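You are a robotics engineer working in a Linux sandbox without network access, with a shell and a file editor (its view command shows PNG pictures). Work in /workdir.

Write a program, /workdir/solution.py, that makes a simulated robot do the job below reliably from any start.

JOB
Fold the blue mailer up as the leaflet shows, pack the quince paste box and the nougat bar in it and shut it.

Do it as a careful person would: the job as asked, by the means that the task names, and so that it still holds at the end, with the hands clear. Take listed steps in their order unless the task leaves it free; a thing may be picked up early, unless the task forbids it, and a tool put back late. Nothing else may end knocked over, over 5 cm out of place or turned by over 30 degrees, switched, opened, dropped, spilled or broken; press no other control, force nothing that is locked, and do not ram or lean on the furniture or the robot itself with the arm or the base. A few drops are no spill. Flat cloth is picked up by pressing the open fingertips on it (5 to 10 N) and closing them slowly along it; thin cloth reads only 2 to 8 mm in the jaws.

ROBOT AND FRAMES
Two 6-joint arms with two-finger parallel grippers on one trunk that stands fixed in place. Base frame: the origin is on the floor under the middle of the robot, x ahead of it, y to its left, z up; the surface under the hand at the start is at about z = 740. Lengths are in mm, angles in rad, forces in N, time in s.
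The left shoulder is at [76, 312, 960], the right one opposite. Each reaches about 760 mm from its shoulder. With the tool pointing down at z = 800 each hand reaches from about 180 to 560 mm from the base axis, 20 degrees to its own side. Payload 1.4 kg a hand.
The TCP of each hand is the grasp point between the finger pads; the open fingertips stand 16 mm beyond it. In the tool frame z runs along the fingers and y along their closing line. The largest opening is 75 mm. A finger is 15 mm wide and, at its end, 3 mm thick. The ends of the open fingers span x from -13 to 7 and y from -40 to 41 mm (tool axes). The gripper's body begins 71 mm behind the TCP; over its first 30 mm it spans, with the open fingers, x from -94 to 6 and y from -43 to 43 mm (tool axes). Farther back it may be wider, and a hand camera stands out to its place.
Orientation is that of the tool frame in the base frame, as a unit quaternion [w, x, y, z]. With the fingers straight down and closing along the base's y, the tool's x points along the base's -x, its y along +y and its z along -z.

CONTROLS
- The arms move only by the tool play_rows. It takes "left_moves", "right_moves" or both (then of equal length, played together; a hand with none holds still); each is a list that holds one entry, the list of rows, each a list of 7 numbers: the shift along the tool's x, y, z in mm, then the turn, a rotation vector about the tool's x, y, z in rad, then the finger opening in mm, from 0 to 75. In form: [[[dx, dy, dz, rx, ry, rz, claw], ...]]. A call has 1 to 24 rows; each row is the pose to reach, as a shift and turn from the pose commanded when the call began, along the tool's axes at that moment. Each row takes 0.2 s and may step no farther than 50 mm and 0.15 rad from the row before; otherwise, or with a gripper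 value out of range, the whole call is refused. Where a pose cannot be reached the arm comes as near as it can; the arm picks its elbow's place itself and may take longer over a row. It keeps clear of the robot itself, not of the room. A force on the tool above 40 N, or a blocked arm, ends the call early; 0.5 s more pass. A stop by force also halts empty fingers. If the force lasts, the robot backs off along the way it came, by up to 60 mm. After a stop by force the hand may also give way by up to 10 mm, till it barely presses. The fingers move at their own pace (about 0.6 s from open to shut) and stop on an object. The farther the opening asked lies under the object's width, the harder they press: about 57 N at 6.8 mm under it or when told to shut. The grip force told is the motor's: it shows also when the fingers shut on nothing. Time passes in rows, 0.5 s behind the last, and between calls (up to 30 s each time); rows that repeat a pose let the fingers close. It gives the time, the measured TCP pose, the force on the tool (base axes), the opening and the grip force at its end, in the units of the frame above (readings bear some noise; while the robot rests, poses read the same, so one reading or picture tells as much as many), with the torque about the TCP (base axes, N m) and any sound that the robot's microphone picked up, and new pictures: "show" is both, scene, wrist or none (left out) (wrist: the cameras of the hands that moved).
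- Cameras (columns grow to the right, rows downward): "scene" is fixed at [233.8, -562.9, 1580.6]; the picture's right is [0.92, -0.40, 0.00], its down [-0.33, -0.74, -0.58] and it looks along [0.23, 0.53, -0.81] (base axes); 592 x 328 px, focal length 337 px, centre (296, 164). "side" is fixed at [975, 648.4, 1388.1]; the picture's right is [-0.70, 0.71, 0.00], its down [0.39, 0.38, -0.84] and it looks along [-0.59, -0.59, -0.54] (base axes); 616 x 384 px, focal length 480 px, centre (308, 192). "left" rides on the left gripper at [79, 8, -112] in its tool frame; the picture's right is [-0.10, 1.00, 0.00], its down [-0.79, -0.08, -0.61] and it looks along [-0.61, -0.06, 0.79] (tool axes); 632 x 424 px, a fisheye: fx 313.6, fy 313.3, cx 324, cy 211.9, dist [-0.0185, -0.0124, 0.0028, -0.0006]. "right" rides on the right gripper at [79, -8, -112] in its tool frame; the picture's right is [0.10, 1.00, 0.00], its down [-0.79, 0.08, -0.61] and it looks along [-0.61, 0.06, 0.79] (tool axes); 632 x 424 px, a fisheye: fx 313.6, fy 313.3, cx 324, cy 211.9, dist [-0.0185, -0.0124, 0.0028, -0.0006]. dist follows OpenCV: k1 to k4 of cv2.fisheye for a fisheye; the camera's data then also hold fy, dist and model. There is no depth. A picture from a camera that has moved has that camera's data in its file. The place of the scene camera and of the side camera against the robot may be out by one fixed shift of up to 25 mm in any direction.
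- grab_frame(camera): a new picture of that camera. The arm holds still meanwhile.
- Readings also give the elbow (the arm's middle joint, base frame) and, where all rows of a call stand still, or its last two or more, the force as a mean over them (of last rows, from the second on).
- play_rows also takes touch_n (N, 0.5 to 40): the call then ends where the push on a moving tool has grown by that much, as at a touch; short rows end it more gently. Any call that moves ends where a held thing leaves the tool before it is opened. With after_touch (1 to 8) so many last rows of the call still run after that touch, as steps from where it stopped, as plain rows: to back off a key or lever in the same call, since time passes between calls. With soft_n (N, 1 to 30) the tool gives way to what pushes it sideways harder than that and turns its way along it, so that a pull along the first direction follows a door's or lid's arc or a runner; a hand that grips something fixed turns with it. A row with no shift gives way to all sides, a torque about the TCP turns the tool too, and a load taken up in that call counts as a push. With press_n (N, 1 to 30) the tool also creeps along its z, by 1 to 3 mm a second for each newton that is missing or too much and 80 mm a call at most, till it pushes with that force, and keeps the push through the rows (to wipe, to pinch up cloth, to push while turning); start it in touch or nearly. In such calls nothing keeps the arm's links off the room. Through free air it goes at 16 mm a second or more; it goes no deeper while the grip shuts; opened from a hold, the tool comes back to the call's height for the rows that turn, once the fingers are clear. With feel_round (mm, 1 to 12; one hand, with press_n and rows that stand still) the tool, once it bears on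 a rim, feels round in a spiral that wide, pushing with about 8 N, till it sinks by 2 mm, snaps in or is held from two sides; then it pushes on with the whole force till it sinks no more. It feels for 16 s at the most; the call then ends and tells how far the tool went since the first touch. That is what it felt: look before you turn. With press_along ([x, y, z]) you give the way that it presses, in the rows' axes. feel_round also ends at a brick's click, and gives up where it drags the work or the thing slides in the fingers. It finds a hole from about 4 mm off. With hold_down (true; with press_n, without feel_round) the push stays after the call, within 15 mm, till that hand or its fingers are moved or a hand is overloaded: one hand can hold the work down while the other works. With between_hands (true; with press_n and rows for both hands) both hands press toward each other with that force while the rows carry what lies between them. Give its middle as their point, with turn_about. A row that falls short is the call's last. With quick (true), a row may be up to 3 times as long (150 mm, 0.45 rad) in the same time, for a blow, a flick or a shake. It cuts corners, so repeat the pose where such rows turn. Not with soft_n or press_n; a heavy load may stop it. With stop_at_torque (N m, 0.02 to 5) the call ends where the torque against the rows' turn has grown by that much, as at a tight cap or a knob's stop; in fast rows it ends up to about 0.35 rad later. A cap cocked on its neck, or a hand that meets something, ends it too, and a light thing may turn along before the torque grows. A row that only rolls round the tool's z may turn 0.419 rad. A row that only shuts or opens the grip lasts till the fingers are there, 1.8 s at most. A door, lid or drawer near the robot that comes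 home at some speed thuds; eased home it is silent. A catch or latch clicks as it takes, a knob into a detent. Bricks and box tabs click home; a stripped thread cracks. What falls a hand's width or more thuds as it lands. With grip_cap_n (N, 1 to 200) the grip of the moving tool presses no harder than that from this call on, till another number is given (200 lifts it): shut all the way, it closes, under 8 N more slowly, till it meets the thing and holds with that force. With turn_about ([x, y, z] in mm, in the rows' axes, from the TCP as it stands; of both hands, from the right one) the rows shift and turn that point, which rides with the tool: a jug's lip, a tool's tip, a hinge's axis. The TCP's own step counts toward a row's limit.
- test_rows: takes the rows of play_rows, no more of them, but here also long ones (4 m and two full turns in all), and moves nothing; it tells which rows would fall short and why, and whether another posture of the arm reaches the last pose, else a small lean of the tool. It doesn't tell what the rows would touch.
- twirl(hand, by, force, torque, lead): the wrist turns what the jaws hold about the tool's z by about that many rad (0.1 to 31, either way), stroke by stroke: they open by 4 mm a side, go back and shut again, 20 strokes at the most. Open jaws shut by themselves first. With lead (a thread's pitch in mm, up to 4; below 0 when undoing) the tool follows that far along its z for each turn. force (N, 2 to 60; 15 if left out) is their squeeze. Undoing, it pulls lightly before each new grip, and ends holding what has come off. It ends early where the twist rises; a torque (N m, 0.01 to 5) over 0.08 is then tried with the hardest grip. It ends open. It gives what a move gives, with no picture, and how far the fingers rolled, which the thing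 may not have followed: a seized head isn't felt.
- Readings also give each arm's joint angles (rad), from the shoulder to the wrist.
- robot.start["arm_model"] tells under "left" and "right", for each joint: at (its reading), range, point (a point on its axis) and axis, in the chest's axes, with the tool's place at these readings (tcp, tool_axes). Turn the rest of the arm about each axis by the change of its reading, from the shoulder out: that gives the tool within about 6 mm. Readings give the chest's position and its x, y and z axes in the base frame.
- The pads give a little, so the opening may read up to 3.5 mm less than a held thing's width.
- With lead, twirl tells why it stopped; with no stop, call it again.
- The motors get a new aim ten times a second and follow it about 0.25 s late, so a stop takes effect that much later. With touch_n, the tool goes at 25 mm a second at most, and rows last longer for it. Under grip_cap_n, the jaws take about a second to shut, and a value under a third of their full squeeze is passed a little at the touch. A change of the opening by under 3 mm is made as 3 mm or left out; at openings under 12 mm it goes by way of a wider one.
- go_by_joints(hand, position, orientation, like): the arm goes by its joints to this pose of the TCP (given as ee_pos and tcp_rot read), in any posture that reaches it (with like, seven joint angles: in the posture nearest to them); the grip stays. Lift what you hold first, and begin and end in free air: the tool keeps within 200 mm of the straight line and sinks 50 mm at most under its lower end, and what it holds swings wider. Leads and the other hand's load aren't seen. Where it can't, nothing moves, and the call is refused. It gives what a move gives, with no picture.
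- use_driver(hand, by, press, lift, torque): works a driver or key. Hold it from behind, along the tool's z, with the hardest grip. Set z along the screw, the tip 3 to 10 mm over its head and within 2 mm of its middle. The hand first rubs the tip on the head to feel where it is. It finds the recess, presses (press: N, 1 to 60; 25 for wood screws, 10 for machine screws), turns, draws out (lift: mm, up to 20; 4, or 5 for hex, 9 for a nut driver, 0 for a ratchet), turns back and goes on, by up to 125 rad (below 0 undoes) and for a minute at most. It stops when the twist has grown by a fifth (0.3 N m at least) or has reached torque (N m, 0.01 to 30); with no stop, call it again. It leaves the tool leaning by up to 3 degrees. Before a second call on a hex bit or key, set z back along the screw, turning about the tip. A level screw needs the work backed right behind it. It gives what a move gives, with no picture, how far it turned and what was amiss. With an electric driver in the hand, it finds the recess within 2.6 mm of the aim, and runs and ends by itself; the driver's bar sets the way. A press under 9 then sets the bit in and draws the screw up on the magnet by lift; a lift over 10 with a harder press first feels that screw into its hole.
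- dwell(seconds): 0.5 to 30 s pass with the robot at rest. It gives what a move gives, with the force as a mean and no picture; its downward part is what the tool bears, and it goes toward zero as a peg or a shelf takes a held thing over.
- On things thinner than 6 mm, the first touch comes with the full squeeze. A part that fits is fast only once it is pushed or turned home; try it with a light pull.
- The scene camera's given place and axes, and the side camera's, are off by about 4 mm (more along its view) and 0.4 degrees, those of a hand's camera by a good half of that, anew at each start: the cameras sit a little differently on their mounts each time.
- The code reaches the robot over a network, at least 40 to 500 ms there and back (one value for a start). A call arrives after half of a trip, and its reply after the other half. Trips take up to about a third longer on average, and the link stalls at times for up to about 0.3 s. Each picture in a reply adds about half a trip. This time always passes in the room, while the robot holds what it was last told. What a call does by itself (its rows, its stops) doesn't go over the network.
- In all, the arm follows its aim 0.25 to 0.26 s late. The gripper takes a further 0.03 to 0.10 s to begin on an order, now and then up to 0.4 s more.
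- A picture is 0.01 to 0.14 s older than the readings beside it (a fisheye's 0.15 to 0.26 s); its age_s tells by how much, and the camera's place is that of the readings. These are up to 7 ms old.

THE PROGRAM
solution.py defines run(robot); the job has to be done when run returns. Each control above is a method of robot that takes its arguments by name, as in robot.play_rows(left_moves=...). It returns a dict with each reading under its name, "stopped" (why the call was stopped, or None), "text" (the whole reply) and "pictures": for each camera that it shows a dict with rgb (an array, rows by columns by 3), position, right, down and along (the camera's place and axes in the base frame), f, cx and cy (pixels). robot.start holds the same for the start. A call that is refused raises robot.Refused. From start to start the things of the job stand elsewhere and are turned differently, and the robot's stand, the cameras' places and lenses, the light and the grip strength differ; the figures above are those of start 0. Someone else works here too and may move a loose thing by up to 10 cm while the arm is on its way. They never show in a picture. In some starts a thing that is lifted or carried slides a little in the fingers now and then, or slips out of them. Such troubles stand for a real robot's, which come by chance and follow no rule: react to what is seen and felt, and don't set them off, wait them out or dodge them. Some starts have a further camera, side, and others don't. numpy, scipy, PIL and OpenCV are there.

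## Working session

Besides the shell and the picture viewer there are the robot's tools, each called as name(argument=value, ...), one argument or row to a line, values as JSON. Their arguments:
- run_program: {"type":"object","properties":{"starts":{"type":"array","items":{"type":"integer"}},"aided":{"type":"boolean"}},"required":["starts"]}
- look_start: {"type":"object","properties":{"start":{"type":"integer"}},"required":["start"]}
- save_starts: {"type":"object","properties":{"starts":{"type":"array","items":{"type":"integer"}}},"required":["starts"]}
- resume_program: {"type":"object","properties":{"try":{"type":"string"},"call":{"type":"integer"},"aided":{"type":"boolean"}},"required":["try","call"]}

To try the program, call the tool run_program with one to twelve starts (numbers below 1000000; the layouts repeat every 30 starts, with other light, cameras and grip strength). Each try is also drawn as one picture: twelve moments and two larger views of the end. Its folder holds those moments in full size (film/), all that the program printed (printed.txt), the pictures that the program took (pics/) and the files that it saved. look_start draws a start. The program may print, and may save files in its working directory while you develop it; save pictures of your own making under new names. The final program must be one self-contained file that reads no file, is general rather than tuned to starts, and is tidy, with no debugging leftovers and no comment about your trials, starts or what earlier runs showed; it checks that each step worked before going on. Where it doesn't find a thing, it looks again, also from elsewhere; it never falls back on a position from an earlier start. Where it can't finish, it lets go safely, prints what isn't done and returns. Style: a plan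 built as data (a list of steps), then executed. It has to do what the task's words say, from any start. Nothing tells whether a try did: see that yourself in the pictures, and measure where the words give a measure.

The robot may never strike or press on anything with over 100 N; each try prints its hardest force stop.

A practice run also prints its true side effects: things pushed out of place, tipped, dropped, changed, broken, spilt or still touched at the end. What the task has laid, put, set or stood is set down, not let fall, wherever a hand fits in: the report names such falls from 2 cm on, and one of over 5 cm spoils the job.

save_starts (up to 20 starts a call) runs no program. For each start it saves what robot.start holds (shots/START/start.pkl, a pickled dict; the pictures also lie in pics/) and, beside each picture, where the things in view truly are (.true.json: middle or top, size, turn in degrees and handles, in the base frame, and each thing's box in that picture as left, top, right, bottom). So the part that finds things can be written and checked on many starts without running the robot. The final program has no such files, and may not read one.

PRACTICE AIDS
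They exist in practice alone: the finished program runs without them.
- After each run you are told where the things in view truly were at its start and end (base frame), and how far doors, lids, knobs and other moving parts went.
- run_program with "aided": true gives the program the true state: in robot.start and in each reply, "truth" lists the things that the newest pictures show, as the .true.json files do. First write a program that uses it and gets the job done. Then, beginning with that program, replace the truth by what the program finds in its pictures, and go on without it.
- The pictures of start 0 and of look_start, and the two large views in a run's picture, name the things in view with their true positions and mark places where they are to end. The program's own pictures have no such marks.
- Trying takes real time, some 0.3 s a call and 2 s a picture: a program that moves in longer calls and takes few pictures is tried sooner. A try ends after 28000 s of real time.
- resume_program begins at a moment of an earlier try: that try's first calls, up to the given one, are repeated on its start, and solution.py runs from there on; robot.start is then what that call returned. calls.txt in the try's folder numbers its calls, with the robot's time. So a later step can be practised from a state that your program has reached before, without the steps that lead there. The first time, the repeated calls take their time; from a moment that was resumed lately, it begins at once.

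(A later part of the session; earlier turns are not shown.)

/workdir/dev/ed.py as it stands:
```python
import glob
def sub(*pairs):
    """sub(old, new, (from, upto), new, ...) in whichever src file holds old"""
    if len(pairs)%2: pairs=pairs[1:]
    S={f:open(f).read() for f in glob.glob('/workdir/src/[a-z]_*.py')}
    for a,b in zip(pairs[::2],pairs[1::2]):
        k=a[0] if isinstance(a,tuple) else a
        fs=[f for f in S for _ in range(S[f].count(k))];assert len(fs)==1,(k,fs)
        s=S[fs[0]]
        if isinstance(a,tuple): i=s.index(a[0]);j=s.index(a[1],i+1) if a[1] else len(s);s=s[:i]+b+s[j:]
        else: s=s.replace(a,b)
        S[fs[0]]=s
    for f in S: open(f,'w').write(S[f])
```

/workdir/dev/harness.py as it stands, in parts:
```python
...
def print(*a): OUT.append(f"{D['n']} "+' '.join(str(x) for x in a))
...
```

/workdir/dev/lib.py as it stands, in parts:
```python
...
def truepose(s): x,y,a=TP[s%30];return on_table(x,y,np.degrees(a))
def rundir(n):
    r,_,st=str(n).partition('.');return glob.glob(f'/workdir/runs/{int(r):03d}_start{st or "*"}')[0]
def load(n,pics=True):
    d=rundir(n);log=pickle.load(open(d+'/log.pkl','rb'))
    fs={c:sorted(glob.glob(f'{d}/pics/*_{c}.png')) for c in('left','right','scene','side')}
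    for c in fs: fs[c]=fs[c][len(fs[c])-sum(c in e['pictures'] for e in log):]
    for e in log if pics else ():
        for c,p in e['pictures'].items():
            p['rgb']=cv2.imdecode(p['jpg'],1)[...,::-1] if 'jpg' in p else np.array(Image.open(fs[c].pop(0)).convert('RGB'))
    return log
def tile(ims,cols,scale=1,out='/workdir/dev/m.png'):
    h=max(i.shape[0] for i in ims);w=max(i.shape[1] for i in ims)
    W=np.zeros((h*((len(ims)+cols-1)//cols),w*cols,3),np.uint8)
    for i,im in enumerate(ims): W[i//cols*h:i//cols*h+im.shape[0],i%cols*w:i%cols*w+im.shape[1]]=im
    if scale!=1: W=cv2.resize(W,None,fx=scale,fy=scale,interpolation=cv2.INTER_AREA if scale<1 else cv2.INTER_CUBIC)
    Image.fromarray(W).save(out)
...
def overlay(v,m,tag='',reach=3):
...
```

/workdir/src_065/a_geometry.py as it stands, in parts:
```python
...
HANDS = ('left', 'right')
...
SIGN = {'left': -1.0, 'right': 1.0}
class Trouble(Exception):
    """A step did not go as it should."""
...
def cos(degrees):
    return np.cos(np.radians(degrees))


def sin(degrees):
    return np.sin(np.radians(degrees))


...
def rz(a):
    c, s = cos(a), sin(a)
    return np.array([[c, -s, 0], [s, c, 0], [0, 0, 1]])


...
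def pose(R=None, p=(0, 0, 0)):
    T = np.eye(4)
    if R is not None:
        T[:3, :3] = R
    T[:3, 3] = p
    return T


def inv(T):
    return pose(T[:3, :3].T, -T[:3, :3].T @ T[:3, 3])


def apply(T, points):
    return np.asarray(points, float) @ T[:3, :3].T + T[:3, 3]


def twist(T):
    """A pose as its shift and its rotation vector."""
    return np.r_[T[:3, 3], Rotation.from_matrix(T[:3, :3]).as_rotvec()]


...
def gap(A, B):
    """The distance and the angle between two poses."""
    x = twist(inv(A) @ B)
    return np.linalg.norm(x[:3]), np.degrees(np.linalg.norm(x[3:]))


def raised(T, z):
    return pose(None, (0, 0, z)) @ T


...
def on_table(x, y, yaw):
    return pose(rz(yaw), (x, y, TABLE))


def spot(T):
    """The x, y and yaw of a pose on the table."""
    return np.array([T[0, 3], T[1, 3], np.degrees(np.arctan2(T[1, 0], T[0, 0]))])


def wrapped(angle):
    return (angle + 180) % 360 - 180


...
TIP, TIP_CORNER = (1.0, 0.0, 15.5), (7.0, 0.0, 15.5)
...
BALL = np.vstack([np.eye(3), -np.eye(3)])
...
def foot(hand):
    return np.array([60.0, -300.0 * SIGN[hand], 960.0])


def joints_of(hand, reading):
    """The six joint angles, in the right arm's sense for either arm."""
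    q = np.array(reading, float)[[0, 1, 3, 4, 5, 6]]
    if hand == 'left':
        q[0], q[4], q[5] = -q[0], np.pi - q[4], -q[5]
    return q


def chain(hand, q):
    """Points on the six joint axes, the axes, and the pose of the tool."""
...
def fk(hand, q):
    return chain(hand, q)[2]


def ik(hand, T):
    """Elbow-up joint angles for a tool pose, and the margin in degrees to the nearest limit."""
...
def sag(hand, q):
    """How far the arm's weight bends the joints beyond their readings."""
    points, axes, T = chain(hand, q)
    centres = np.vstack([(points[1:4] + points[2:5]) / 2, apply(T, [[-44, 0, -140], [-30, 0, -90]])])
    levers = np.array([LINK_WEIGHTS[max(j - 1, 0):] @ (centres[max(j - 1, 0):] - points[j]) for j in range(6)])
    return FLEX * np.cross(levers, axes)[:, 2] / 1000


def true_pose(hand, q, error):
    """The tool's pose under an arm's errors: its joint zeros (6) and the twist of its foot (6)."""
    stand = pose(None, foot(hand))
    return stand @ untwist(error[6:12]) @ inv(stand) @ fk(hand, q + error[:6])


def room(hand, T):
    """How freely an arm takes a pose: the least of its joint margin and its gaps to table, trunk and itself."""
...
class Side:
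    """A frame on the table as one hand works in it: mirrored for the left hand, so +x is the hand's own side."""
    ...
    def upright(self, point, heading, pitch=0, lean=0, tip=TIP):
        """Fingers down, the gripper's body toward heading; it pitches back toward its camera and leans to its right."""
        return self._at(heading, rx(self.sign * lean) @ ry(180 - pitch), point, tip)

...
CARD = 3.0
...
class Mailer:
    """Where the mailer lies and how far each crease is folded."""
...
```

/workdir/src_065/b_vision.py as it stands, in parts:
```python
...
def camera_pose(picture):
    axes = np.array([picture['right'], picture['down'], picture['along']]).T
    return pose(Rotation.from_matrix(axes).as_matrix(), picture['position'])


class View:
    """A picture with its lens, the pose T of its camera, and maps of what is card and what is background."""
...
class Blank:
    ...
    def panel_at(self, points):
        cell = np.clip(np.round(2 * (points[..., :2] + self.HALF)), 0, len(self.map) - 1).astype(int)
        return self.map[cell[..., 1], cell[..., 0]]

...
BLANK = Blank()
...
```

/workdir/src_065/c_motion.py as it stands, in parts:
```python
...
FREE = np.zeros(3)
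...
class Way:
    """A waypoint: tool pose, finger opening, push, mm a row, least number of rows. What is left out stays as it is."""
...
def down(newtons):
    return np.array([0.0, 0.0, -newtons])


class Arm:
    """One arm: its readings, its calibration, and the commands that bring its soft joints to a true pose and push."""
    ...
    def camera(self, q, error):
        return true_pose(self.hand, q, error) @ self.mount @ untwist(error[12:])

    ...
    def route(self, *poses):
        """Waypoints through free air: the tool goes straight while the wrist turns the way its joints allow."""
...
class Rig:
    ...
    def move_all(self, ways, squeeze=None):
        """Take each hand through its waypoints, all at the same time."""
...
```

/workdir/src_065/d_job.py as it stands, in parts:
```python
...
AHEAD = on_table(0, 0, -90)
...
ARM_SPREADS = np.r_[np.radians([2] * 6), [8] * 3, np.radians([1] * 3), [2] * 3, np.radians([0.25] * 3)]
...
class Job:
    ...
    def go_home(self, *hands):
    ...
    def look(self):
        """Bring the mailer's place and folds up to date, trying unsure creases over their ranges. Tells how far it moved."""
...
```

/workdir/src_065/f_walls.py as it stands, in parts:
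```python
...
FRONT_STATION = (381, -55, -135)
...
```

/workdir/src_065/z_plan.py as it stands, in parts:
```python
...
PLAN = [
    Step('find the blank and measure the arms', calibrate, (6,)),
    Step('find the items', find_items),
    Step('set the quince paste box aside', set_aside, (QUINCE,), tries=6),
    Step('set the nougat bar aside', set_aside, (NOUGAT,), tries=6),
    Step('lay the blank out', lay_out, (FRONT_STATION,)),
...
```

```bash
cd /workdir/dev; cat > l8.py <<'E'
from lib import *
import lib
r,H=sys.argv[1:3]
ck=pickle.load(open(rundir(r)+'/ck.pkl','rb'))[6];J=ck['job']
a=Arm.__new__(Arm);a.__dict__.update(ck['arms'][H])
S=[s for s in J['sightings'] if s[0]==H]
def model(kind):
    n={'base':0,'gain':6,'sin':12,'sin2':12,'flex':6}[kind]
    def f(x):
        o=[]
        for h,q,pl,seen,W in S:
            e=x[18:]
            qq=q+{'base':lambda:0,'gain':lambda:e*(q-[0,.3,1.7,.5,1.57,0]),'sin':lambda:e[:6]*np.sin(q)+e[6:]*np.cos(q),'sin2':lambda:e[:6]*np.sin(2*q)+e[6:]*np.cos(2*q),'flex':lambda:e*30*sag(h,q)}[kind]()
            o.append(W@twist(inv(on_table(*J['sighted_at'][pl])@seen)@a.camera(qq,x[:18])))
        return np.r_[np.concatenate(o),x[:18]/ARM_SPREADS/3,x[18:]/0.1]
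    s=least_squares(f,np.zeros(18+n),x_scale=np.r_[ARM_SPREADS,[.03]*n])
    print(kind,np.linalg.norm(s.fun[:6*len(S)].reshape(-1,6),axis=1));print('  ',np.degrees(s.x[:6]),s.x[6:9],np.degrees(s.x[9:12]),s.x[12:15],np.degrees(s.x[15:]))
for k in('base','gain','flex','sin','sin2'): model(k)
E
python3 l8.py 65.78 left;python3 l8.py 62.71 left
```

```text
base [12.1  5.5 12.2 29.6  6.4 15.   7.3  9.1  8.   8.7  8.5  9.9  3.   7.1  7.2 11.3  7.8]
   [ 1.4 -1.  -1.6  9.3 -1.3  1.4] [-0.9 -3.  -8.2] [ 0.9 -0.4  0.4] [ 2.4 -6.2  5.4] [ 0.2 -0.1 -0.1]
gain [ 8.3  3.2 10.5 25.4  6.9  9.  10.   7.6  7.4  6.6 10.6 11.2  7.3  4.7  8.3  9.1  5.4]
   [ 1.3 -1.2  0.3  8.8 -1.3  1.5] [  4.4  -6.7 -16.1] [ 0.2 -1.1  0.3] [ 3.  -1.4  1.3] [ 0.2 -0.1 -0.2 -0.2 -1.5 -2.3 -1.5 -0.4 -0. ]
flex [12.4  5.4 12.2 29.5  5.9 14.8  6.9  9.4  7.9  9.   8.1 10.1  3.   7.1  7.1 11.5  7.6]
   [ 1.4 -1.4 -1.6  9.5 -1.3  1.4] [-0.1 -3.6 -9.7] [ 1.  -0.4  0.4] [ 2.6 -5.6  4.8] [ 0.2 -0.1 -0.2 -0.   0.3  1.2 -0.6 -0.2  2.4]
sin [ 5.4  9.2  6.3 17.   5.6  6.9  8.5  4.9  5.7  4.9  8.1  5.2  3.5  8.2  6.   7.2  4.4]
   [ 2.7 -6.5  4.9  7.4 -2.1  1.7] [  5.9  -9.4 -15.2] [-0.4 -1.6  0.7] [ 2.7 -0.3 -0.1] [ 0.2 -0.1 -0.2  0.6  0.1 -3.6 -1.   0.8  0.1 -1.6  6.6  4.1  1.3  0.8 -0.1]
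sin2 [ 7.  12.3  8.2 20.2  6.5  8.8  7.   5.6  7.7  6.3 10.9  5.7  3.4  7.4  6.   8.4  4.8]
   [ 1.8 -1.4  0.5  8.5 -1.5  1.7] [  2.4  -8.  -13.7] [-0.  -1.3  0.5] [ 2.9 -2.   1.3] [ 0.1 -0.  -0.1  0.3  0.3  1.6  0.   0.5 -0.  -0.4  1.4  0.6  0.4 -0.3 -0.1]
base [ 5.6  5.4  9.6  5.7  4.4  4.4  3.6  4.4  5.2  8.1  7.3  4.  20.1  5.3  3.9  6.   2.6]
   [ 2.   0.2 -0.1  6.   0.7 -2.1] [ 3.6  1.7 -4.2] [-0.2 -1.   0.5] [ 1.2 -4.   0.2] [ 0.1  0.1 -0.1]
gain [ 3.   4.1  9.2  4.7  4.6  4.8  4.4  4.1  4.8  8.3  6.9  5.  18.   5.   4.6  5.8  2.8]
   [ 2.   0.4  0.5  5.6  0.6 -2.1] [ 3.8  1.  -4.3] [-0.4 -1.1  0.5] [ 1.1 -2.9 -0.6] [ 0.1  0.1 -0.  -0.1 -0.8 -0.9 -0.7  0.   0.1]
flex [ 4.9  4.1 10.1  4.9  4.   5.2  3.3  4.5  4.5  8.3  7.1  4.6 19.3  4.8  4.2  5.8  2.7]
   [ 2.   0.7 -0.5  5.6  0.6 -2.1] [ 2.5  2.1 -2.2] [-0.2 -1.   0.5] [ 1.1 -4.2  0.7] [  0.1   0.1  -0.   -0.   -0.7   3.1   0.5  -0.1 -12. ]
sin [ 3.3  3.8  7.5  6.7  3.6  5.7  5.2  3.7  3.9  8.   6.2  3.7 14.9  6.2  5.1  6.1  3.5]
   [ 2.9 -0.2  1.5  4.5  1.2 -2.1] [ 3.7  1.2 -4.2] [-0.5 -1.   0.7] [ 1.2 -2.5 -0.6] [ 0.1  0.1 -0.   0.5 -0.8 -1.  -0.  -0.8  0.1 -1.2  1.1  1.4  1.4  0.  -0. ]
sin2 [ 2.7  4.   8.1  7.   4.4  5.3  5.2  3.5  3.6  8.8  7.   3.8 14.7  6.4  5.4  5.5  3.6]
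   [ 2.2  0.5  0.1  5.6  0.7 -2.2] [ 2.7  1.9 -4.2] [-0.4 -1.1  0.5] [ 1.1 -3.2 -0. ] [ 0.1  0.1 -0.   0.3 -0.3  0.6  0.2  0.1 -0.1 -0.3  0.4  0.1  0.5  0.3 -0.1]
```

```bash
cd /workdir/dev; cat > l9.py <<'E'
from lib import *
r,H=sys.argv[1:3]
log=load(r,False);ck=pickle.load(open(rundir(r)+'/ck.pkl','rb'))[6];m=ck['arms'][H]['mount'];print(np.degrees(ck['arms'][H]['error'][:6]))
def rd(e):
    w,x,y,z=e[H+'_tcp_rot'];return pose(Rotation.from_quat([x,y,z,w]).as_matrix(),e[H+'_ee_pos'])
for i,e in enumerate(log[:200]):
    if H in e['pictures'] and H+'_ee_pos' in log[i-1] and H+'_ee_pos' in log[i-2] and 'rows' in log[i-2]:
        q=joints_of(H,log[i-1][H+'_joint angles'])
        print(e['n'],np.degrees(q).round(),np.array(gap(rd(log[i-1]),rd(log[i-2]))),np.array(gap(rd(log[i-1])@m,camera_pose(e['pictures'][H]))),log[i-1][H+'_contact_force'],np.array(log[i-1][H+'_elbow'])-chain(H,q)[0][2],log[i-1][H+'_joint angles'][2],log[i-1]['chest position'])
E
python3 l9.py 65.78 left;python3 l9.py 65.79 right | head -1
```

```text
[ 1.2 -0.8 -0.1  7.6 -1.5  1.2]
12 [-20.  32. 127. -35. 119. -96.] [1.2 0.4] [0.4 0.2] [-1.7, 0.5, 1.7] [ 0.1 -0.5  0. ] 0.0 [0.0, 0.1, 959.8]
15 [-64.  25.  98.  42.  63. -79.] [0.9 0.3] [0.6 0.1] [-0.5, 2.3, -0.3] [ 0.1  0.5 -0.2] 0.0 [0.0, 0.1, 959.8]
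18 [-38.  64.  38.  64.  74. -69.] [2.3 0.6] [0.4 0. ] [-3.1, 1.9, -0.4] [-0.3 -0.4  0.2] 0.0 [0.0, 0.1, 959.8]
22 [-41. -16. 150.  -8.  91.  49.] [0. 0.] [0.5 0.1] [1.0, -1.1, 1.9] [-0.1  0.6 -0.3] 0.0 [0.0, 0.1, 959.8]
25 [-19.  49.  66.  45. 141.  96.] [1.3 0.3] [0.7 0.2] [-2.1, -0.2, -0.2] [ 0.5  0.1 -0.3] 0.0 [0.0, 0.1, 959.8]
28 [-60.  35.  96.  29.  46.  98.] [1.  0.3] [0.6 0.1] [-0.7, 0.1, -0.4] [ 0.2 -0.5 -0.3] 0.0 [0.0, 0.1, 959.8]
62 [ -0.   3. 101.  70.  92.   0.] [0.  0.2] [0.3 0.1] [-0.3, 0.3, 0.5] [0.1 0.2 0.4] 0.0 [0.0, 0.1, 959.8]
65 [-14.   1.  88.  60.  87. -12.] [0.1 0.1] [0.4 0.1] [-0.2, 0.5, -0.7] [-0.5 -0.5  0.2] 0.0 [0.0, 0.1, 959.8]
78 [ 1. 42. 74. 57. 92. -1.] [0.6 0.4] [0.5 0.1] [-2.4, -0.5, -0.3] [-0.4  0.2  0.4] 0.0 [0.0, 0.1, 959.8]
81 [ 1. 47. 78. 48. 92. -5.] [0.3 0.1] [0.3 0.1] [-0.4, 0.0, -0.9] [0.1 0.3 0.6] 0.0 [0.0, 0.1, 959.8]
92 [20. 33. 93. 47. 91. 21.] [2.7 0.6] [0.4 0. ] [0.9, -0.2, 0.1] [-0.2 -0.7  0.6] 0.0 [0.0, 0.1, 959.8]
121 [-26.  35. 107.   9. 117.  45.] [3.9 0.6] [0.5 0.1] [-1.9, 0.5, 1.1] [-0.7 -0.   0.1] 0.0 [0.0, 0.1, 959.8]
139 [ -38.   46.   66.   61.   93. -105.] [0.6 0.4] [0.2 0.1] [-1.9, 1.6, -0.1] [-0.4  0.  -0.3] 0.0 [0.0, 0.1, 959.8]
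142 [   7.   33.  105.   50.  145. -102.] [0.9 0.4] [0.4 0. ] [2.5, 0.8, -0.5] [-0.4  0.3 -0.1] 0.0 [0.0, 0.1, 959.8]
145 [ -30.   12.  153.  -32.  117. -101.] [1.9 0.6] [0.2 0. ] [0.3, 0.0, 1.9] [ 0.1 -0.3 -0.1] 0.0 [0.0, 0.1, 959.8]
148 [-56.   6. 111.  27.  74. -72.] [1.4 0.6] [0.5 0.1] [-1.0, 1.2, -0.2] [-0.2  0.6  0.5] 0.0 [0.0, 0.1, 959.8]
151 [-24.  29. 103.  11. 122.   7.] [0.4 0.4] [0.5 0.1] [-1.6, 0.8, 0.1] [ 0.3 -0.3 -0.4] 0.0 [0.0, 0.1, 959.8]
154 [-67. -10. 133.  23.  67.  55.] [0.6 0.3] [0.5 0.1] [1.0, -0.8, 0.0] [-0.4 -0.1 -0.2] 0.0 [0.0, 0.1, 959.8]
157 [-72.  32.  97.  36.  41.  86.] [1.2 0.3] [0.6 0. ] [-0.6, 2.5, 0.6] [0.2 0.4 0.2] 0.0 [0.0, 0.1, 959.8]
160 [-32.  47.  66.  53. 121.  98.] [0.7 0.3] [0.4 0.1] [-2.3, 1.8, 0.5] [ 0.1 -0.5 -0.5] 0.0 [0.0, 0.1, 959.8]
163 [-36.  -4. 146. -14. 117. 100.] [0.6 0.2] [0.4 0.2] [1.9, 0.0, -0.4] [-0.2  0.  -0.3] 0.0 [0.0, 0.1, 959.8]
[-1.8 -0.1  0.2  3.3 -2.4 -4.5]
```

```bash
cd /workdir/dev; cat > l8.py <<'E'
from lib import *
import lib
r,H=sys.argv[1:3]
ck=pickle.load(open(rundir(r)+'/ck.pkl','rb'))[6];J=ck['job']
a=Arm.__new__(Arm);a.__dict__.update(ck['arms'][H])
S=[s for s in J['sightings'] if s[0]==H]
def feats(q,kind):
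    T=fk(H,q);p=(T[:3,3]-foot(H)-(300,0,-100))/200
    if kind=='base': return np.zeros(0)
    if kind=='lin': return p
    if kind=='quad': return np.r_[p,p[0]**2,p[1]**2,p[0]*p[1]]
def model(kind):
    n=3*len(feats(S[0][1],kind))
    def f(x):
        o=[]
        for h,q,pl,seen,W in S:
            o.append(W@twist(inv(on_table(*(J['sighted_at'][pl]+(pl==0)*x[18:21]))@seen)@pose(None,x[21:].reshape(3,-1)@feats(q,kind))@a.camera(q,x[:18])))
        return np.r_[np.concatenate(o),x[:18]/ARM_SPREADS/2,x[18:]/20]
    s=least_squares(f,np.zeros(21+n),x_scale=np.r_[ARM_SPREADS,[3]*(n+3)])
    print(kind,np.linalg.norm(s.fun[:6*len(S)].reshape(-1,6),axis=1));print('  ',np.degrees(s.x[:6]),s.x[6:9],np.degrees(s.x[9:12]),s.x[12:15],s.x[18:])
for k in('base','lin','quad'): model(k)
for h,q,pl,seen,W in S:
    C=on_table(*J['sighted_at'][pl])@seen;Tt=C@inv(a.mount);Tn=fk(h,q)
    print(Tn[:3,3].round(),Tn[:3,2].round(1),(C[:3,3]-a.camera(q,a.error)[:3,3]).round(),(Tt[:3,3]-Tn[:3,3]).round(),np.degrees(ik(h,Tt)[0]-q))
E
python3 l8.py 65.78 left;python3 l8.py 62.71 left
```

```text
base [13.7  4.8 14.4 27.6  7.1 13.4  9.1  7.7  9.6  7.8  8.3  8.1  3.8  6.1  5.8 12.8  7.3]
   [ 1.4 -1.1 -1.6  9.3 -1.3  1.4] [ 0.5 -2.4 -8.1] [ 0.9 -0.4  0.3] [ 2.4 -6.2  5.9] [ 2.6  0.3 -0.1]
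lin [ 2.5  3.9  6.7  9.7  5.2  6.3  7.3  2.8  2.6  7.1  6.   3.6 10.4  4.9  5.   2.9  6.4]
   [ 1.3  0.4 -3.7 10.3 -1.3  1.3] [ -9.5  -7.2 -18.8] [ 0.7 -0.8  0.3] [ 1.4 -3.2 -0.2] [-2.4 -1.5 -0.1 -8.8 -2.9 19.9 -5.4 -5.3 -1.4  2.4 -2.2 -8.7]
quad [3.1 4.  2.4 6.5 6.3 4.4 5.3 2.2 2.8 4.5 3.8 3.8 5.9 4.1 3.9 3.3 6.4]
   [ 1.3  1.  -2.7  8.7 -1.4  1.3] [-11.9 -12.2  -6. ] [ 0.6 -0.7  0.3] [ 2.6 -3.6  0.3] [ -3.1  -1.1   0.   23.9 -12.6  12.3 -14.3  -4.   20.7 -11.8 -11.3   3.7   0.8  -2.3  -5.9   8.4  11.4 -10.9  -0.4   6.7   2.1]
[ 349.  268. 1011.] [ 0.2 -0.5 -0.8] [ 2.  1. -3.] [-22.   5. -11.] [-0.  -0.   1.8  3.5 -2.3 -0.6]
[456.  31. 857.] [ 0.5 -0.7 -0.5] [-1.  1. -0.] [  2.  12. -27.] [ 0.9  2.  -1.6  5.8 -2.4  1.3]
[280. -63. 878.] [ 0.5 -0.  -0.9] [ 1. -1.  0.] [  8.  35. -11.] [ 2.2  1.4 -0.1  5.3 -2.3  2.3]
[495. -33. 829.] [ 0.3  0.1 -0.9] [-21.  -0.   5.] [-30.  35.  -2.] [ 0.3 -6.2 12.   1.4 -2.  -0. ]
[337. 100. 916.] [ 0.6 -0.5 -0.6] [ 1. -0. -4.] [  2.  21. -28.] [ 2.1  4.4 -0.5  2.8 -1.4  2. ]
[538.  28. 875.] [-0.1 -0.8 -0.6] [-10.   5.  -1.] [-18.  21. -11.] [ 0.9 -1.1  2.1  5.4 -2.1  0.6]
[414. -19. 899.] [ 0.7  0.1 -0.7] [-0. -5. -0.] [11. 21. -6.] [ 2.1  3.  -3.2  7.1 -2.8  2.1]
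[ 371.  262. 1019.] [ 0.3 -0.5 -0.8] [ 1.  0. -2.] [-22.   5. -14.] [-0.3 -0.2  1.9  3.6 -2.6 -0.7]
[422. -43. 863.] [ 0.  -0.1 -1. ] [-9. -1.  4.] [-20.  28.  -6.] [ 0.5 -1.6  3.2  4.8 -2.3  0.3]
[440. 186. 901.] [ 0.  -0.8 -0.6] [ 1. -1. -0.] [-11.  -2.  -2.] [-0.4 -1.   1.1  2.7 -1.5 -2.3]
[304.  25. 861.] [ 0.3 -0.7 -0.6] [ 2.  2. -0.] [  2.  13. -29.] [ 1.2  3.6 -1.3  4.3 -2.3  1.2]
[300. -48. 950.] [ 0.5 -0.3 -0.8] [ 1. -1. -0.] [  4.  29. -24.] [ 1.8  1.7  0.4  4.6 -2.   1.9]
[451.  37. 866.] [ 0.2 -0.7 -0.7] [-2.  0.  0.] [ -9.  20. -17.] [ 1.   1.3 -0.9  6.1 -2.4  1.2]
[270.  53. 942.] [ 0.6 -0.3 -0.8] [ 1. -1. -3.] [ 10.  26. -17.] [ 2.9  3.   0.2  3.5 -1.5  2.8]
[339. -56. 924.] [ 0.8  0.1 -0.6] [-1. -5.  0.] [16. 19. -3.] [ 2.5  2.7 -2.5  6.4 -2.7  2.6]
[481. -15. 857.] [-0.1 -0.5 -0.8] [-8.  3.  2.] [-16.  27.  -8.] [ 0.8 -0.5  1.1  6.  -2.3  0.5]
[356.  35. 924.] [ 0.3 -0.8 -0.6] [ 3.  2. -2.] [  5.  16. -30.] [ 1.3  3.9 -1.6  4.7 -2.5  1.5]
base [ 5.2  5.5  9.5  5.5  4.3  3.9  2.8  4.8  5.8  8.1  7.3  4.1 19.5  5.3  4.3  5.6  1.7]
   [ 2.1  0.2 -0.1  5.9  0.6 -2.1] [ 2.3  0.4 -4.3] [-0.2 -1.   0.5] [ 1.2 -3.8 -0.1] [-0.6 -0.2  0.3]
lin [3.2 3.9 4.1 4.7 5.  4.1 3.4 3.3 7.8 5.3 5.6 2.5 9.9 8.  3.1 6.7 2.5]
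   [ 2.1  0.2  0.1  5.9  0.7 -2. ] [ 1.9 -1.  -7. ] [-0.3 -1.1  0.5] [ 0.8 -2.1 -1.9] [-3.1 -1.7  0.2 -8.2 -0.5  5.7 -2.8 -0.4 -0.6  1.4 -0.4 -0.6]
quad [1.9 3.5 3.  4.2 3.7 4.2 5.1 2.9 5.1 4.6 2.6 2.5 3.  1.7 3.  1.9 2.7]
   [ 2.1 -0.3  0.9  5.5  0.6 -2. ] [10.5  3.3 -3.4] [-0.4 -1.1  0.5] [ 1.6 -2.  -0.3] [ -1.7  -0.4   0.1   7.5   1.   -2.5 -26.   -0.6   9.9   3.1   2.7  -3.4  -7.9   0.4   2.6   2.    2.7  -0.9  -4.    1.    0.7]
[ 345.  267. 1014.] [ 0.2 -0.5 -0.9] [ 3.  1. -1.] [-17.  12.  -7.] [ 3.4  1.3  0.   4.5  1.1 -1.1]
[454. 151. 831.] [-0.2 -0.6 -0.7] [-4.  1.  0.] [-6. 15.  9.] [ 2.5 -0.4  0.2  5.   1.4 -1.9]
[457. -26. 832.] [ 0.5  0.4 -0.8] [-8. -0.  0.] [-5. 34.  1.] [ 2.4 -2.7  4.9  2.7  0.2 -1.8]
[383.   2. 883.] [ 0.8 -0.1 -0.5] [ 0.  0. -1.] [  6.  29. -19.] [ 3.6  0.9  0.6  3.3  1.1 -0.9]
[308. 234. 843.] [ 0.4 -0.6 -0.7] [2. 1. 2.] [-5.  2.  1.] [ 1.9  1.5 -0.8  4.4  1.3 -3.1]
[408. 175. 926.] [ 0.7 -0.3 -0.6] [ 2.  1. -1.] [ -1.  24. -21.] [ 4.4  1.9 -0.6  3.7  2.2 -0.9]
[417. -21. 908.] [ 0.7  0.2 -0.7] [-2. -1.  0.] [13. 31. -4.] [ 3.3  0.2  0.1  3.7 -0.4 -0.3]
[ 367.  256. 1023.] [ 0.3 -0.5 -0.8] [-2. -1.  0.] [-20.  12.  -8.] [ 2.9 -0.2  1.1  4.   0.7 -1.9]
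[430. 174. 899.] [-0.  -0.8 -0.6] [-2. -0.  3.] [-4. 13.  7.] [ 2.3 -0.6 -0.1  4.8  1.1 -2.6]
[298.  20. 850.] [ 0.3 -0.7 -0.7] [1. 2. 0.] [  4.  19. -15.] [ 3.5  1.4 -0.1  3.9  1.2 -1.5]
[337. -68. 884.] [ 0.4  0.  -0.9] [ 1. -1.  1.] [ 6. 31. -4.] [ 3.1 -0.1  0.4  4.8  0.3 -1.7]
[310. -62. 877.] [ 0.1 -0.7 -0.7] [ 0.  0. -1.] [  4.  27. -12.] [ 3.4  0.8  0.1  5.   0.9 -0.9]
[474. -35. 819.] [-0.1 -0.7 -0.7] [-14.  -4.   0.] [-13.  23.   2.] [ 1.9 -2.5  4.8  2.7  0.3 -2.6]
[268.  46. 946.] [ 0.6 -0.3 -0.8] [-2. -1. -3.] [  8.  29. -15.] [ 3.7  0.4  1.4  3.   0.4 -0.5]
[332. -61. 926.] [ 0.8  0.1 -0.6] [-2. -2. -1.] [17. 27. -4.] [ 3.3  0.6  0.1  4.  -0.8 -0.7]
[366. -82. 820.] [-0. -0. -1.] [0. 1. 1.] [10. 36.  1.] [ 3.4  0.5 -1.   5.4 -0.2 -1.5]
[352.  30. 922.] [ 0.3 -0.8 -0.6] [-2. -0. -1.] [  4.  23. -21.] [ 3.3  1.4 -0.3  4.3  0.7 -1.4]
```

```bash
cd /workdir/dev; cat > l9.py <<'E'
from lib import *
r=sys.argv[1]
log=load(r,False);ck=pickle.load(open(rundir(r)+'/ck.pkl','rb'))
for i in range(len(ck)-1):
    o=[]
    for H in HANDS:
        Q=np.degrees([ik(H,T)[0] for e in log if ck[i]['D']['n']<e['n']<=ck[i+1]['D']['n'] for h,T,_ in e.get('rows',()) if h==H])
        o.append(f'{H[0]} q2 {Q[:,2].min():.0f}..{Q[:,2].max():.0f}' if len(Q) else '')
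    print(i,PLAN[i].action.__name__,*o)
E
python3 l9.py 65.80; cat l5.py; python3 - <<'E'
import pickle,json
import numpy as np
TP=json.load(open('/workdir/dev/true_pose.json'))
print([(i,round(x),round(y),round(np.degrees(a))) for i,(x,y,a) in enumerate(TP)])
E
```

```text
0 calibrate l q2 43..152 r q2 41..154
1 find_items l q2 86..102 r q2 86..102
2 set_aside l q2 22..116 r q2 102..102
3 set_aside l q2 102..102 r q2 98..110
4 lay_out l q2 100..120 r q2 86..125
5 calibrate l q2 64..151 r q2 57..158
6 pry_front  r q2 92..117
7 fold_front  r q2 52..105
8 fold_back l q2 87..129 r q2 102..156
9 fold_ear l q2 102..123 r q2 61..138
10 fold_ear l q2 122..123 r q2 102..156
11 fold_ear l q2 64..139 r q2 102..121
12 fold_ear l q2 102..159 r q2 121..121
13 fold_side l q2 60..138 r q2 121..123
14 fold_side l q2 102..133 r q2 102..136
15 pack l q2 53..142 r q2 69..111
16 pack l q2 69..106 r q2 49..137
17 fold_wing l q2 94..153 r q2 102..123
18 fold_wing l q2 102..124 r q2 81..150
19 fold_flap l q2 64..131 r q2 66..145
20 shut_lid l q2 63..102 r q2 51..121
from lib import *
r,a,b=sys.argv[1],int(sys.argv[2]),int(sys.argv[3])
for e in load(r,False):
    if a<=e['n']<=b and 'left_opening' in e:
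        M=on_table(*e['true'][0])
        print(e['n'],*[f"{h[0]}{np.round(Side(h,M).tip_of(e['T'][h])).astype(int).tolist()} F{np.round(e[h+'_contact_force']).astype(int).tolist()}".replace(', ',',') for h in sys.argv[4].split(',')],*[f"{k}{e['true'][1].get(LONG[k],0):.0f}/{e['belief'][2][LONG[k]]:.0f}" for k in sys.argv[5:]])
[(0, 450, 55, -170), (1, 333, -92, 155), (2, 427, -142, 31), (3, 446, 126, -119), (4, 436, 46, -62), (5, 432, -64, -61), (6, 458, -44, -78), (7, 460, 19, -123), (8, 371, -117, -48), (9, 410, 9, 174), (10, 440, 145, 167), (11, 439, -15, -10), (12, 533, -37, 67), (13, 440, -37, -93), (14, 353, 51, -74), (15, 357, -80, 29), (16, 424, -21, 125), (17, 484, 207, -178), (18, 434, -27, -138), (19, 440, 105, -27), (20, 466, 150, -143), (21, 379, 64, -89), (22, 451, -90, -45), (23, 435, 40, -165), (24, 427, 46, -111), (25, 297, 87, -68), (26, 427, -43, 26), (27, 456, 166, -57), (28, 383, 80, -141), (29, 403, 125, -157)]
```

```bash
cd /workdir/dev; cat > l9.py <<'E'
from lib import *
r='65.78';H='left'
log=load(r);ck=pickle.load(open(rundir(r)+'/ck.pkl','rb'))[6];J=ck['job']
a=Arm.__new__(Arm);a.__dict__.update(ck['arms'][H]);ims=[]
for n,i in((18,3),(139,15)):
    e=[e for e in log if e['n']==n][0];h,q,pl,seen,W=J['sightings'][i];m=Mailer(on_table(*J['sighted_at'][pl]))
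    ims+=[overlay(View(e['pictures'][H],T),m,t) for T,t in((m.M@seen,'seen'),(a.camera(q,a.error),'model'))]
tile(ims,2)
E
python3 l9.py
```

```text
(no output)
```

View /workdir/dev/m.png

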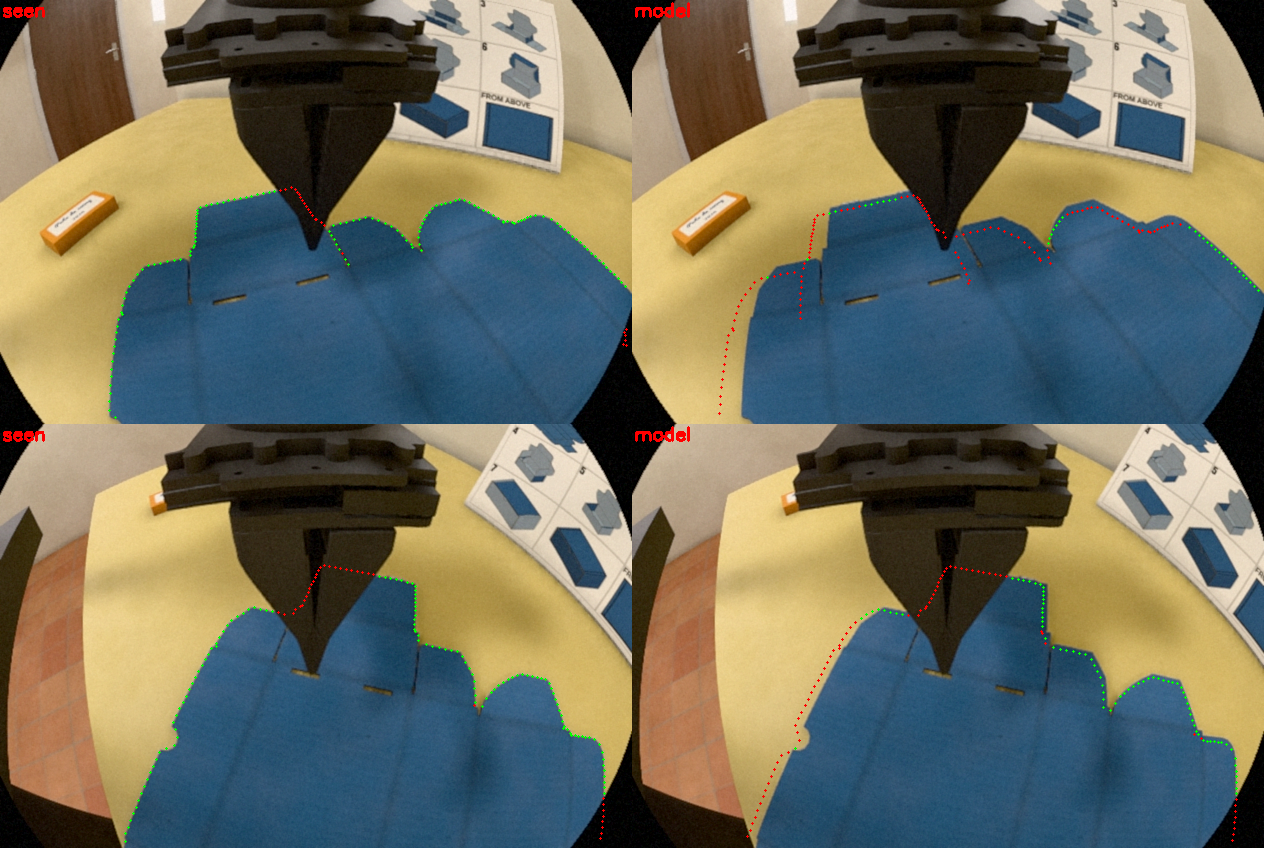

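```bash
cd /workdir/dev; python3 l5.py 65.87 117 132 left,right; python3 l5.py 65.85 115 146 left,right; python3 - <<'E'
from lib import *
for r,a,b in(('65.87',119,125),('65.85',117,122)):
  for e in load(r,False):
    if a<=e['n']<=b and 'left_opening' in e: print(e['n'],np.degrees(joints_of('left',e['left_joint angles'])).round(),np.degrees(joints_of('right',e['right_joint angles'])).round(),e['left_ee_pos'],e['true'][0],{k:v for k,v in e.items() if 'stop' in k and v})
E
```

```text
119 l[110,6,28] F[0,0,1] r[106,37,29] F[-2,-1,-1]
120 l[112,7,28] F[-1,0,0] r[108,27,26] F[-1,-2,1]
123 l[84,-21,5] F[0,4,8] r[138,-27,5] F[2,3,7]
124 l[86,-20,6] F[0,0,0] r[131,-21,7] F[0,0,1]
125 l[89,-15,5] F[0,-1,1] r[127,-20,9] F[0,0,1]
126 l[127,-18,61] F[2,0,0] r[127,-20,9] F[0,0,1]
127 l[200,-15,89] F[1,-1,-1] r[127,-20,9] F[-1,0,1]
128 l[297,20,259] F[-1,-1,-1] r[127,-20,9] F[-2,0,2]
129 l[296,18,258] F[-2,-1,-2] r[127,-20,9] F[0,0,1]
130 l[295,17,259] F[-1,0,0] r[127,-25,5] F[-2,0,0]
131 l[295,17,259] F[-1,0,-1] r[160,-29,63] F[0,0,-2]
132 l[295,18,258] F[-1,-1,-1] r[229,-43,93] F[0,1,-2]
117 l[115,-24,26] F[0,1,0] r[105,49,28] F[-2,0,0]
118 l[108,-17,28] F[0,1,2] r[106,53,29] F[0,-1,1]
121 l[112,-20,6] F[0,0,-1] r[105,55,12] F[0,0,1]
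122 l[113,-20,6] F[1,0,0] r[102,56,13] F[0,-2,1]
123 l[149,-16,63] F[0,-1,-2] r[103,57,13] F[-1,0,1]
124 l[219,0,95] F[1,0,0] r[103,57,13] F[-1,-1,0]
125 l[187,102,256] F[-1,1,-1] r[103,57,13] F[0,-1,1]
126 l[188,102,256] F[1,0,0] r[103,57,13] F[-1,-1,1]
127 l[187,101,256] F[0,1,0] r[102,53,8] F[0,-1,0]
128 l[187,101,256] F[0,0,-1] r[131,42,64] F[0,1,-1]
129 l[188,101,256] F[0,1,-1] r[199,21,94] F[2,1,-1]
130 l[187,101,256] F[1,0,1] r[311,-33,260] F[1,1,-1]
131 l[187,101,256] F[0,1,-1] r[314,-37,260] F[0,1,-2]
132 l[187,101,256] F[0,1,0] r[314,-37,260] F[0,1,0]
137 l[113,-34,25] F[0,0,1] r[102,57,27] F[-2,-1,1]
138 l[108,-28,27] F[1,1,0] r[101,63,31] F[-1,-1,0]
141 l[101,-16,6] F[-3,4,6] r[123,56,8] F[2,4,8]
142 l[113,6,6] F[-5,2,6] r[119,37,9] F[2,-3,7]
143 l[115,1,43] F[0,0,-2] r[118,39,50] F[0,-1,-2]
144 l[167,-261,263] F[0,0,0] r[180,130,254] F[-2,1,-2]
145 l[167,-261,262] F[0,-1,-1] r[180,130,254] F[-2,2,-2]
146 l[166,-261,262] F[0,-1,-2] r[179,130,257] F[-1,1,-2]
119 [  3.  28. 120.  27. 121.  77.] [ 36.  81.  20.  50.  69. -33.] [400.3, 268.4, 781.1] [458.  156.9 -57.9] {}
120 [  3.  28. 120.  27. 121.  77.] [ 36.  81.  20.  52.  69. -33.] [400.3, 268.4, 781.1] [458.  156.9 -57.9] {}
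123 [-30.  29. 127.   2. 113.  41.] [ 18.  28. 127.   6.  63. -49.] [347.8, 86.3, 756.3] [383.   -9.2 -78.8] {}
124 [-33.  30. 127.   1. 113.  39.] [ 16.  25. 131.   6.  62. -53.] [344.5, 67.9, 756.6] [373.7 -32.1 -81.8] {'stopped': 'stopped in row 3 (left hand): the force on the tool passed its limit at 40 N (the readings are from after the stop); the commanded pose is now the measured one', 'stops so far': '1, the hardest at 40 N', 'stopped in row 3 (left hand)': 'the force on the tool passed its limit at 40 N (the readings are from after the stop); the commanded pose is now the measured one'}
125 [-33.  30. 127.   1. 113.  39.] [ 16.  25. 131.   6.  62. -52.] [346.6, 69.0, 756.6] [374.7 -32.1 -82. ] {'stops so far': '1, the hardest at 40 N'}
117 [-21.   1. 159.   5. 114.  47.] [ 39.  34. 110.   7.  69. -28.] [229.5, 193.9, 776.4] [298.2  78.2 -69.4] {}
118 [-21.   1. 159.   3. 114.  47.] [ 39.  34. 110.   6.  69. -28.] [237.6, 190.5, 777.7] [298.2  78.2 -69.4] {}
121 [-25.  11. 157.  -7. 113.  42.] [ 35.  33. 118.  -0.  68. -32.] [249.8, 171.1, 755.4] [302.4  50.1 -74.4] {'stopped': 'stopped in row 15 (left hand): the force on the tool passed its limit at 41 N (the readings are from after the stop); the commanded pose is now the measured one', 'stops so far': '1, the hardest at 41 N', 'stopped in row 15 (left hand)': 'the force on the tool passed its limit at 41 N (the readings are from after the stop); the commanded pose is now the measured one'}
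122 [-25.  11. 157.  -6. 113.  42.] [ 35.  33. 118.  -1.  68. -31.] [248.0, 171.9, 755.4] [302.5  51.1 -74.4] {'stops so far': '1, the hardest at 41 N'}
```

```bash
cd /workdir/dev; cat > e1.py <<'E'
from ed import sub
sub(('def lay_out(job, station):','# ---------------------------------------------------------------- holding'),'''def plan_drag(M, end, swing):
    """A stroke that takes the blank's middle to a spot and turns it by up to swing: its stages and the hands' poses."""
    now = spot(M @ MIDDLE)

    def option(part, skew, shift):
        stages = [on_table(*(now[:2] + (end - now)[:2] * min(2 * share, 1)), now[2] + part * swing * share) @ inv(MIDDLE)
                  for share in np.linspace(0, 1, 13)]
        paths, merits = {}, [6]
        for hand in HANDS:
            point = (0, 20, CARD) + M[:3, :3].T @ rz(skew - part * swing / 2) @ (shift, -115 * SIGN[hand], 0)
            on_origin = Side(hand, pose(AHEAD[:3, :3])).upright((0, 0, 0), 165, 32, 0, TIP_CORNER)
            paths[hand] = [pose(None, apply(stage, point)) @ on_origin for stage in stages]
            merits += [room(hand, T) for T in [raised(paths[hand][0], 25)] + paths[hand][::3]]
            merits += [-20] * int((BLANK.panel_at(point + 20 * BALL) < 0).sum() > 1)
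        return min(merits) + 3 * part - abs(skew) / 20 - abs(shift) / 50, stages, paths

    return max((option(*way) for way in product((1, 0.5, 0), (0, -15, 15), (0, -30, 30))), key=lambda way: way[0])[1:]


def lay_out(job, station):
    """Turn and slide the flat blank to its station under two fingertips."""
    rig = job.rig
    for _ in range(10):
        job.look()
        now, end = spot(job.mailer.M @ MIDDLE), spot(on_table(*station) @ MIDDLE)
        swing = wrapped(end[2] - now[2])
        if abs(swing) < 4.5 and np.linalg.norm(end[:2] - now[:2]) < 14:
            return
        if abs(swing) > 65:
            end[0] = station[0]
        stages, paths = plan_drag(job.mailer.M, end, np.clip(1.2 * swing + np.clip(swing, -1, 1), -75, 75))
        stroke = {}
        for hand, poses in paths.items():
            pulls = [4.2 * way / (np.linalg.norm(way) + 1e-6) for way in np.diff(poses, axis=0)[:, :3, 3]]
            stroke[hand] = [Way(poses[0], pace=5), Way(push=down(8))]
            stroke[hand] += [Way(T, push=down(8) + pull, pace=100, rows=3) for T, pull in zip(poses[1:], pulls)]
        rig.move_all({hand: job.arms[hand].route(raised(poses[0], 25)) for hand, poses in paths.items()})
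        if job.look() < 20:
            rig.move_all(stroke)
            rig.move_all({hand: [Way(arm.T, push=FREE), Way(raised(arm.T, 40), pace=10)] for hand, arm in job.arms.items()})
            job.mailer.M = stages[-2]
        job.go_home(*HANDS)
    raise Trouble('the blank does not come to its station')


''',
'PITCHES = range(-25, 41, 5)\n','PITCHES = range(-25, 41, 5)\nMIDDLE = pose(None, (0, 60, 0))\n')
E
python3 e1.py; cat > l9.py <<'E'
from lib import *
for s in range(30):
    M=truepose(s);o=[]
    for k in range(8):
        now,end=spot(M@MIDDLE),spot(on_table(*FRONT_STATION)@MIDDLE);swing=wrapped(end[2]-now[2])
        if abs(swing)<4.5 and np.linalg.norm(end[:2]-now[:2])<14: break
        if abs(swing)>65: end[0]=FRONT_STATION[0]
        sw=np.clip(1.2*swing+np.clip(swing,-1,1),-75,75);st,P=plan_drag(M,end,sw)
        pts={h:apply(inv(M)@P[h][0],TIP_CORNER) for h in P}
        edge=min(np.linalg.norm(BLANK.point[BLANK.panel_at(BLANK.point+6*BLANK.normal)<0]-p,axis=1).min() for p in pts.values())
        o.append(f"{sw:.0f}>{wrapped(spot(st[-1])[2]-now[2]):.0f} r{min(room(h,T) for h in P for T in P[h]+[raised(P[h][0],25),raised(P[h][-1],40)]):.0f} sh{np.linalg.norm((pts['left']+pts['right'])[:2]/2-(0,20)):.0f} e{edge:.0f}")
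        M=st[-3]
    print(s,' | '.join(o))
E
python3 l9.py
```

```text
Traceback (most recent call last):
  File "/workdir/dev/e1.py", line 2, in <module>
    sub(('def lay_out(job, station):','# ---------------------------------------------------------------- holding'),'''def plan_drag(M, end, swing):
    ~~~^^^^^^^^^^^^^^^^^^^^^^^^^^^^^^^^^^^^^^^^^^^^^^^^^^^^^^^^^^^^^^^^^^^^^^^^^^^^^^^^^^^^^^^^^^^^^^^^^^^^^^^^^^^^^^^^^^^^^^^^^^^^^^^^^^^^^^^^^^^^^
  File "/workdir/dev/ed.py", line 10, in sub
    if isinstance(a,tuple): i=s.index(a[0]);j=s.index(a[1],i+1) if a[1] else len(s);s=s[:i]+b+s[j:]
                                              ~~~~~~~^^^^^^^^^^
ValueError: substring not found
Traceback (most recent call last):
  File "/workdir/dev/l9.py", line 5, in <module>
    now,end=spot(M@MIDDLE),spot(on_table(*FRONT_STATION)@MIDDLE);swing=wrapped(end[2]-now[2])
                   ^^^^^^
NameError: name 'MIDDLE' is not defined
```

```bash
cd /workdir/dev; sed -i "s/,'# ---------------------------------------------------------------- holding')/,None)/" e1.py; python3 e1.py && python3 l9.py
```

```text
0 43>43 r42 sh0 e28
1 75>75 r13 sh30 e36 | 9>9 r37 sh0 e22
2 -75>-75 r16 sh0 e19 | -75>-75 r9 sh0 e42 | -51>-51 r22 sh0 e44
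3 -21>-21 r42 sh0 e29
4 -75>-75 r16 sh0 e44 | -14>-14 r41 sh0 e27
5 -75>-75 r16 sh0 e44 | -14>-14 r41 sh0 e27
6 -69>-69 r36 sh0 e42
7 -16>-16 r42 sh0 e27
8 -75>-75 r12 sh0 e48 | -31>-31 r36 sh0 e33
9 62>62 r42 sh0 e37
10 71>71 r42 sh0 e35
11 -75>-75 r8 sh0 e26 | -75>-75 r9 sh0 e41
12 75>75 r21 sh0 e42 | 75>75 r24 sh0 e30 | 41>41 r34 sh0 e27
13 -51>-51 r39 sh0 e44
14 -74>-74 r13 sh30 e43
15 -75>-75 r12 sh0 e23 | -75>-75 r9 sh0 e41 | -47>-47 r24 sh0 e42
16 75>75 r25 sh0 e32 | 46>46 r34 sh0 e29
17 52>52 r40 sh0 e33
18 5>5 r42 sh0 e24
19 -75>-75 r8 sh0 e45 | -56>-56 r18 sh0 e46
20 11>11 r42 sh0 e22
21 -57>-57 r37 sh0 e46
22 -75>-75 r11 sh0 e46 | -34>-34 r33 sh0 e35
23 37>37 r42 sh0 e25
24 -29>-29 r42 sh0 e32
25 -75>-75 r7 sh30 e40 | -7>-7 r40 sh0 e25
26 -75>-75 r14 sh0 e27 | -75>-75 r10 sh0 e42 | -44>-44 r26 sh0 e40
27 -75>-38 r26 sh0 e42 | -57>-57 r18 sh0 e46
28 8>8 r42 sh0 e23
29 27>27 r42 sh0 e22
```

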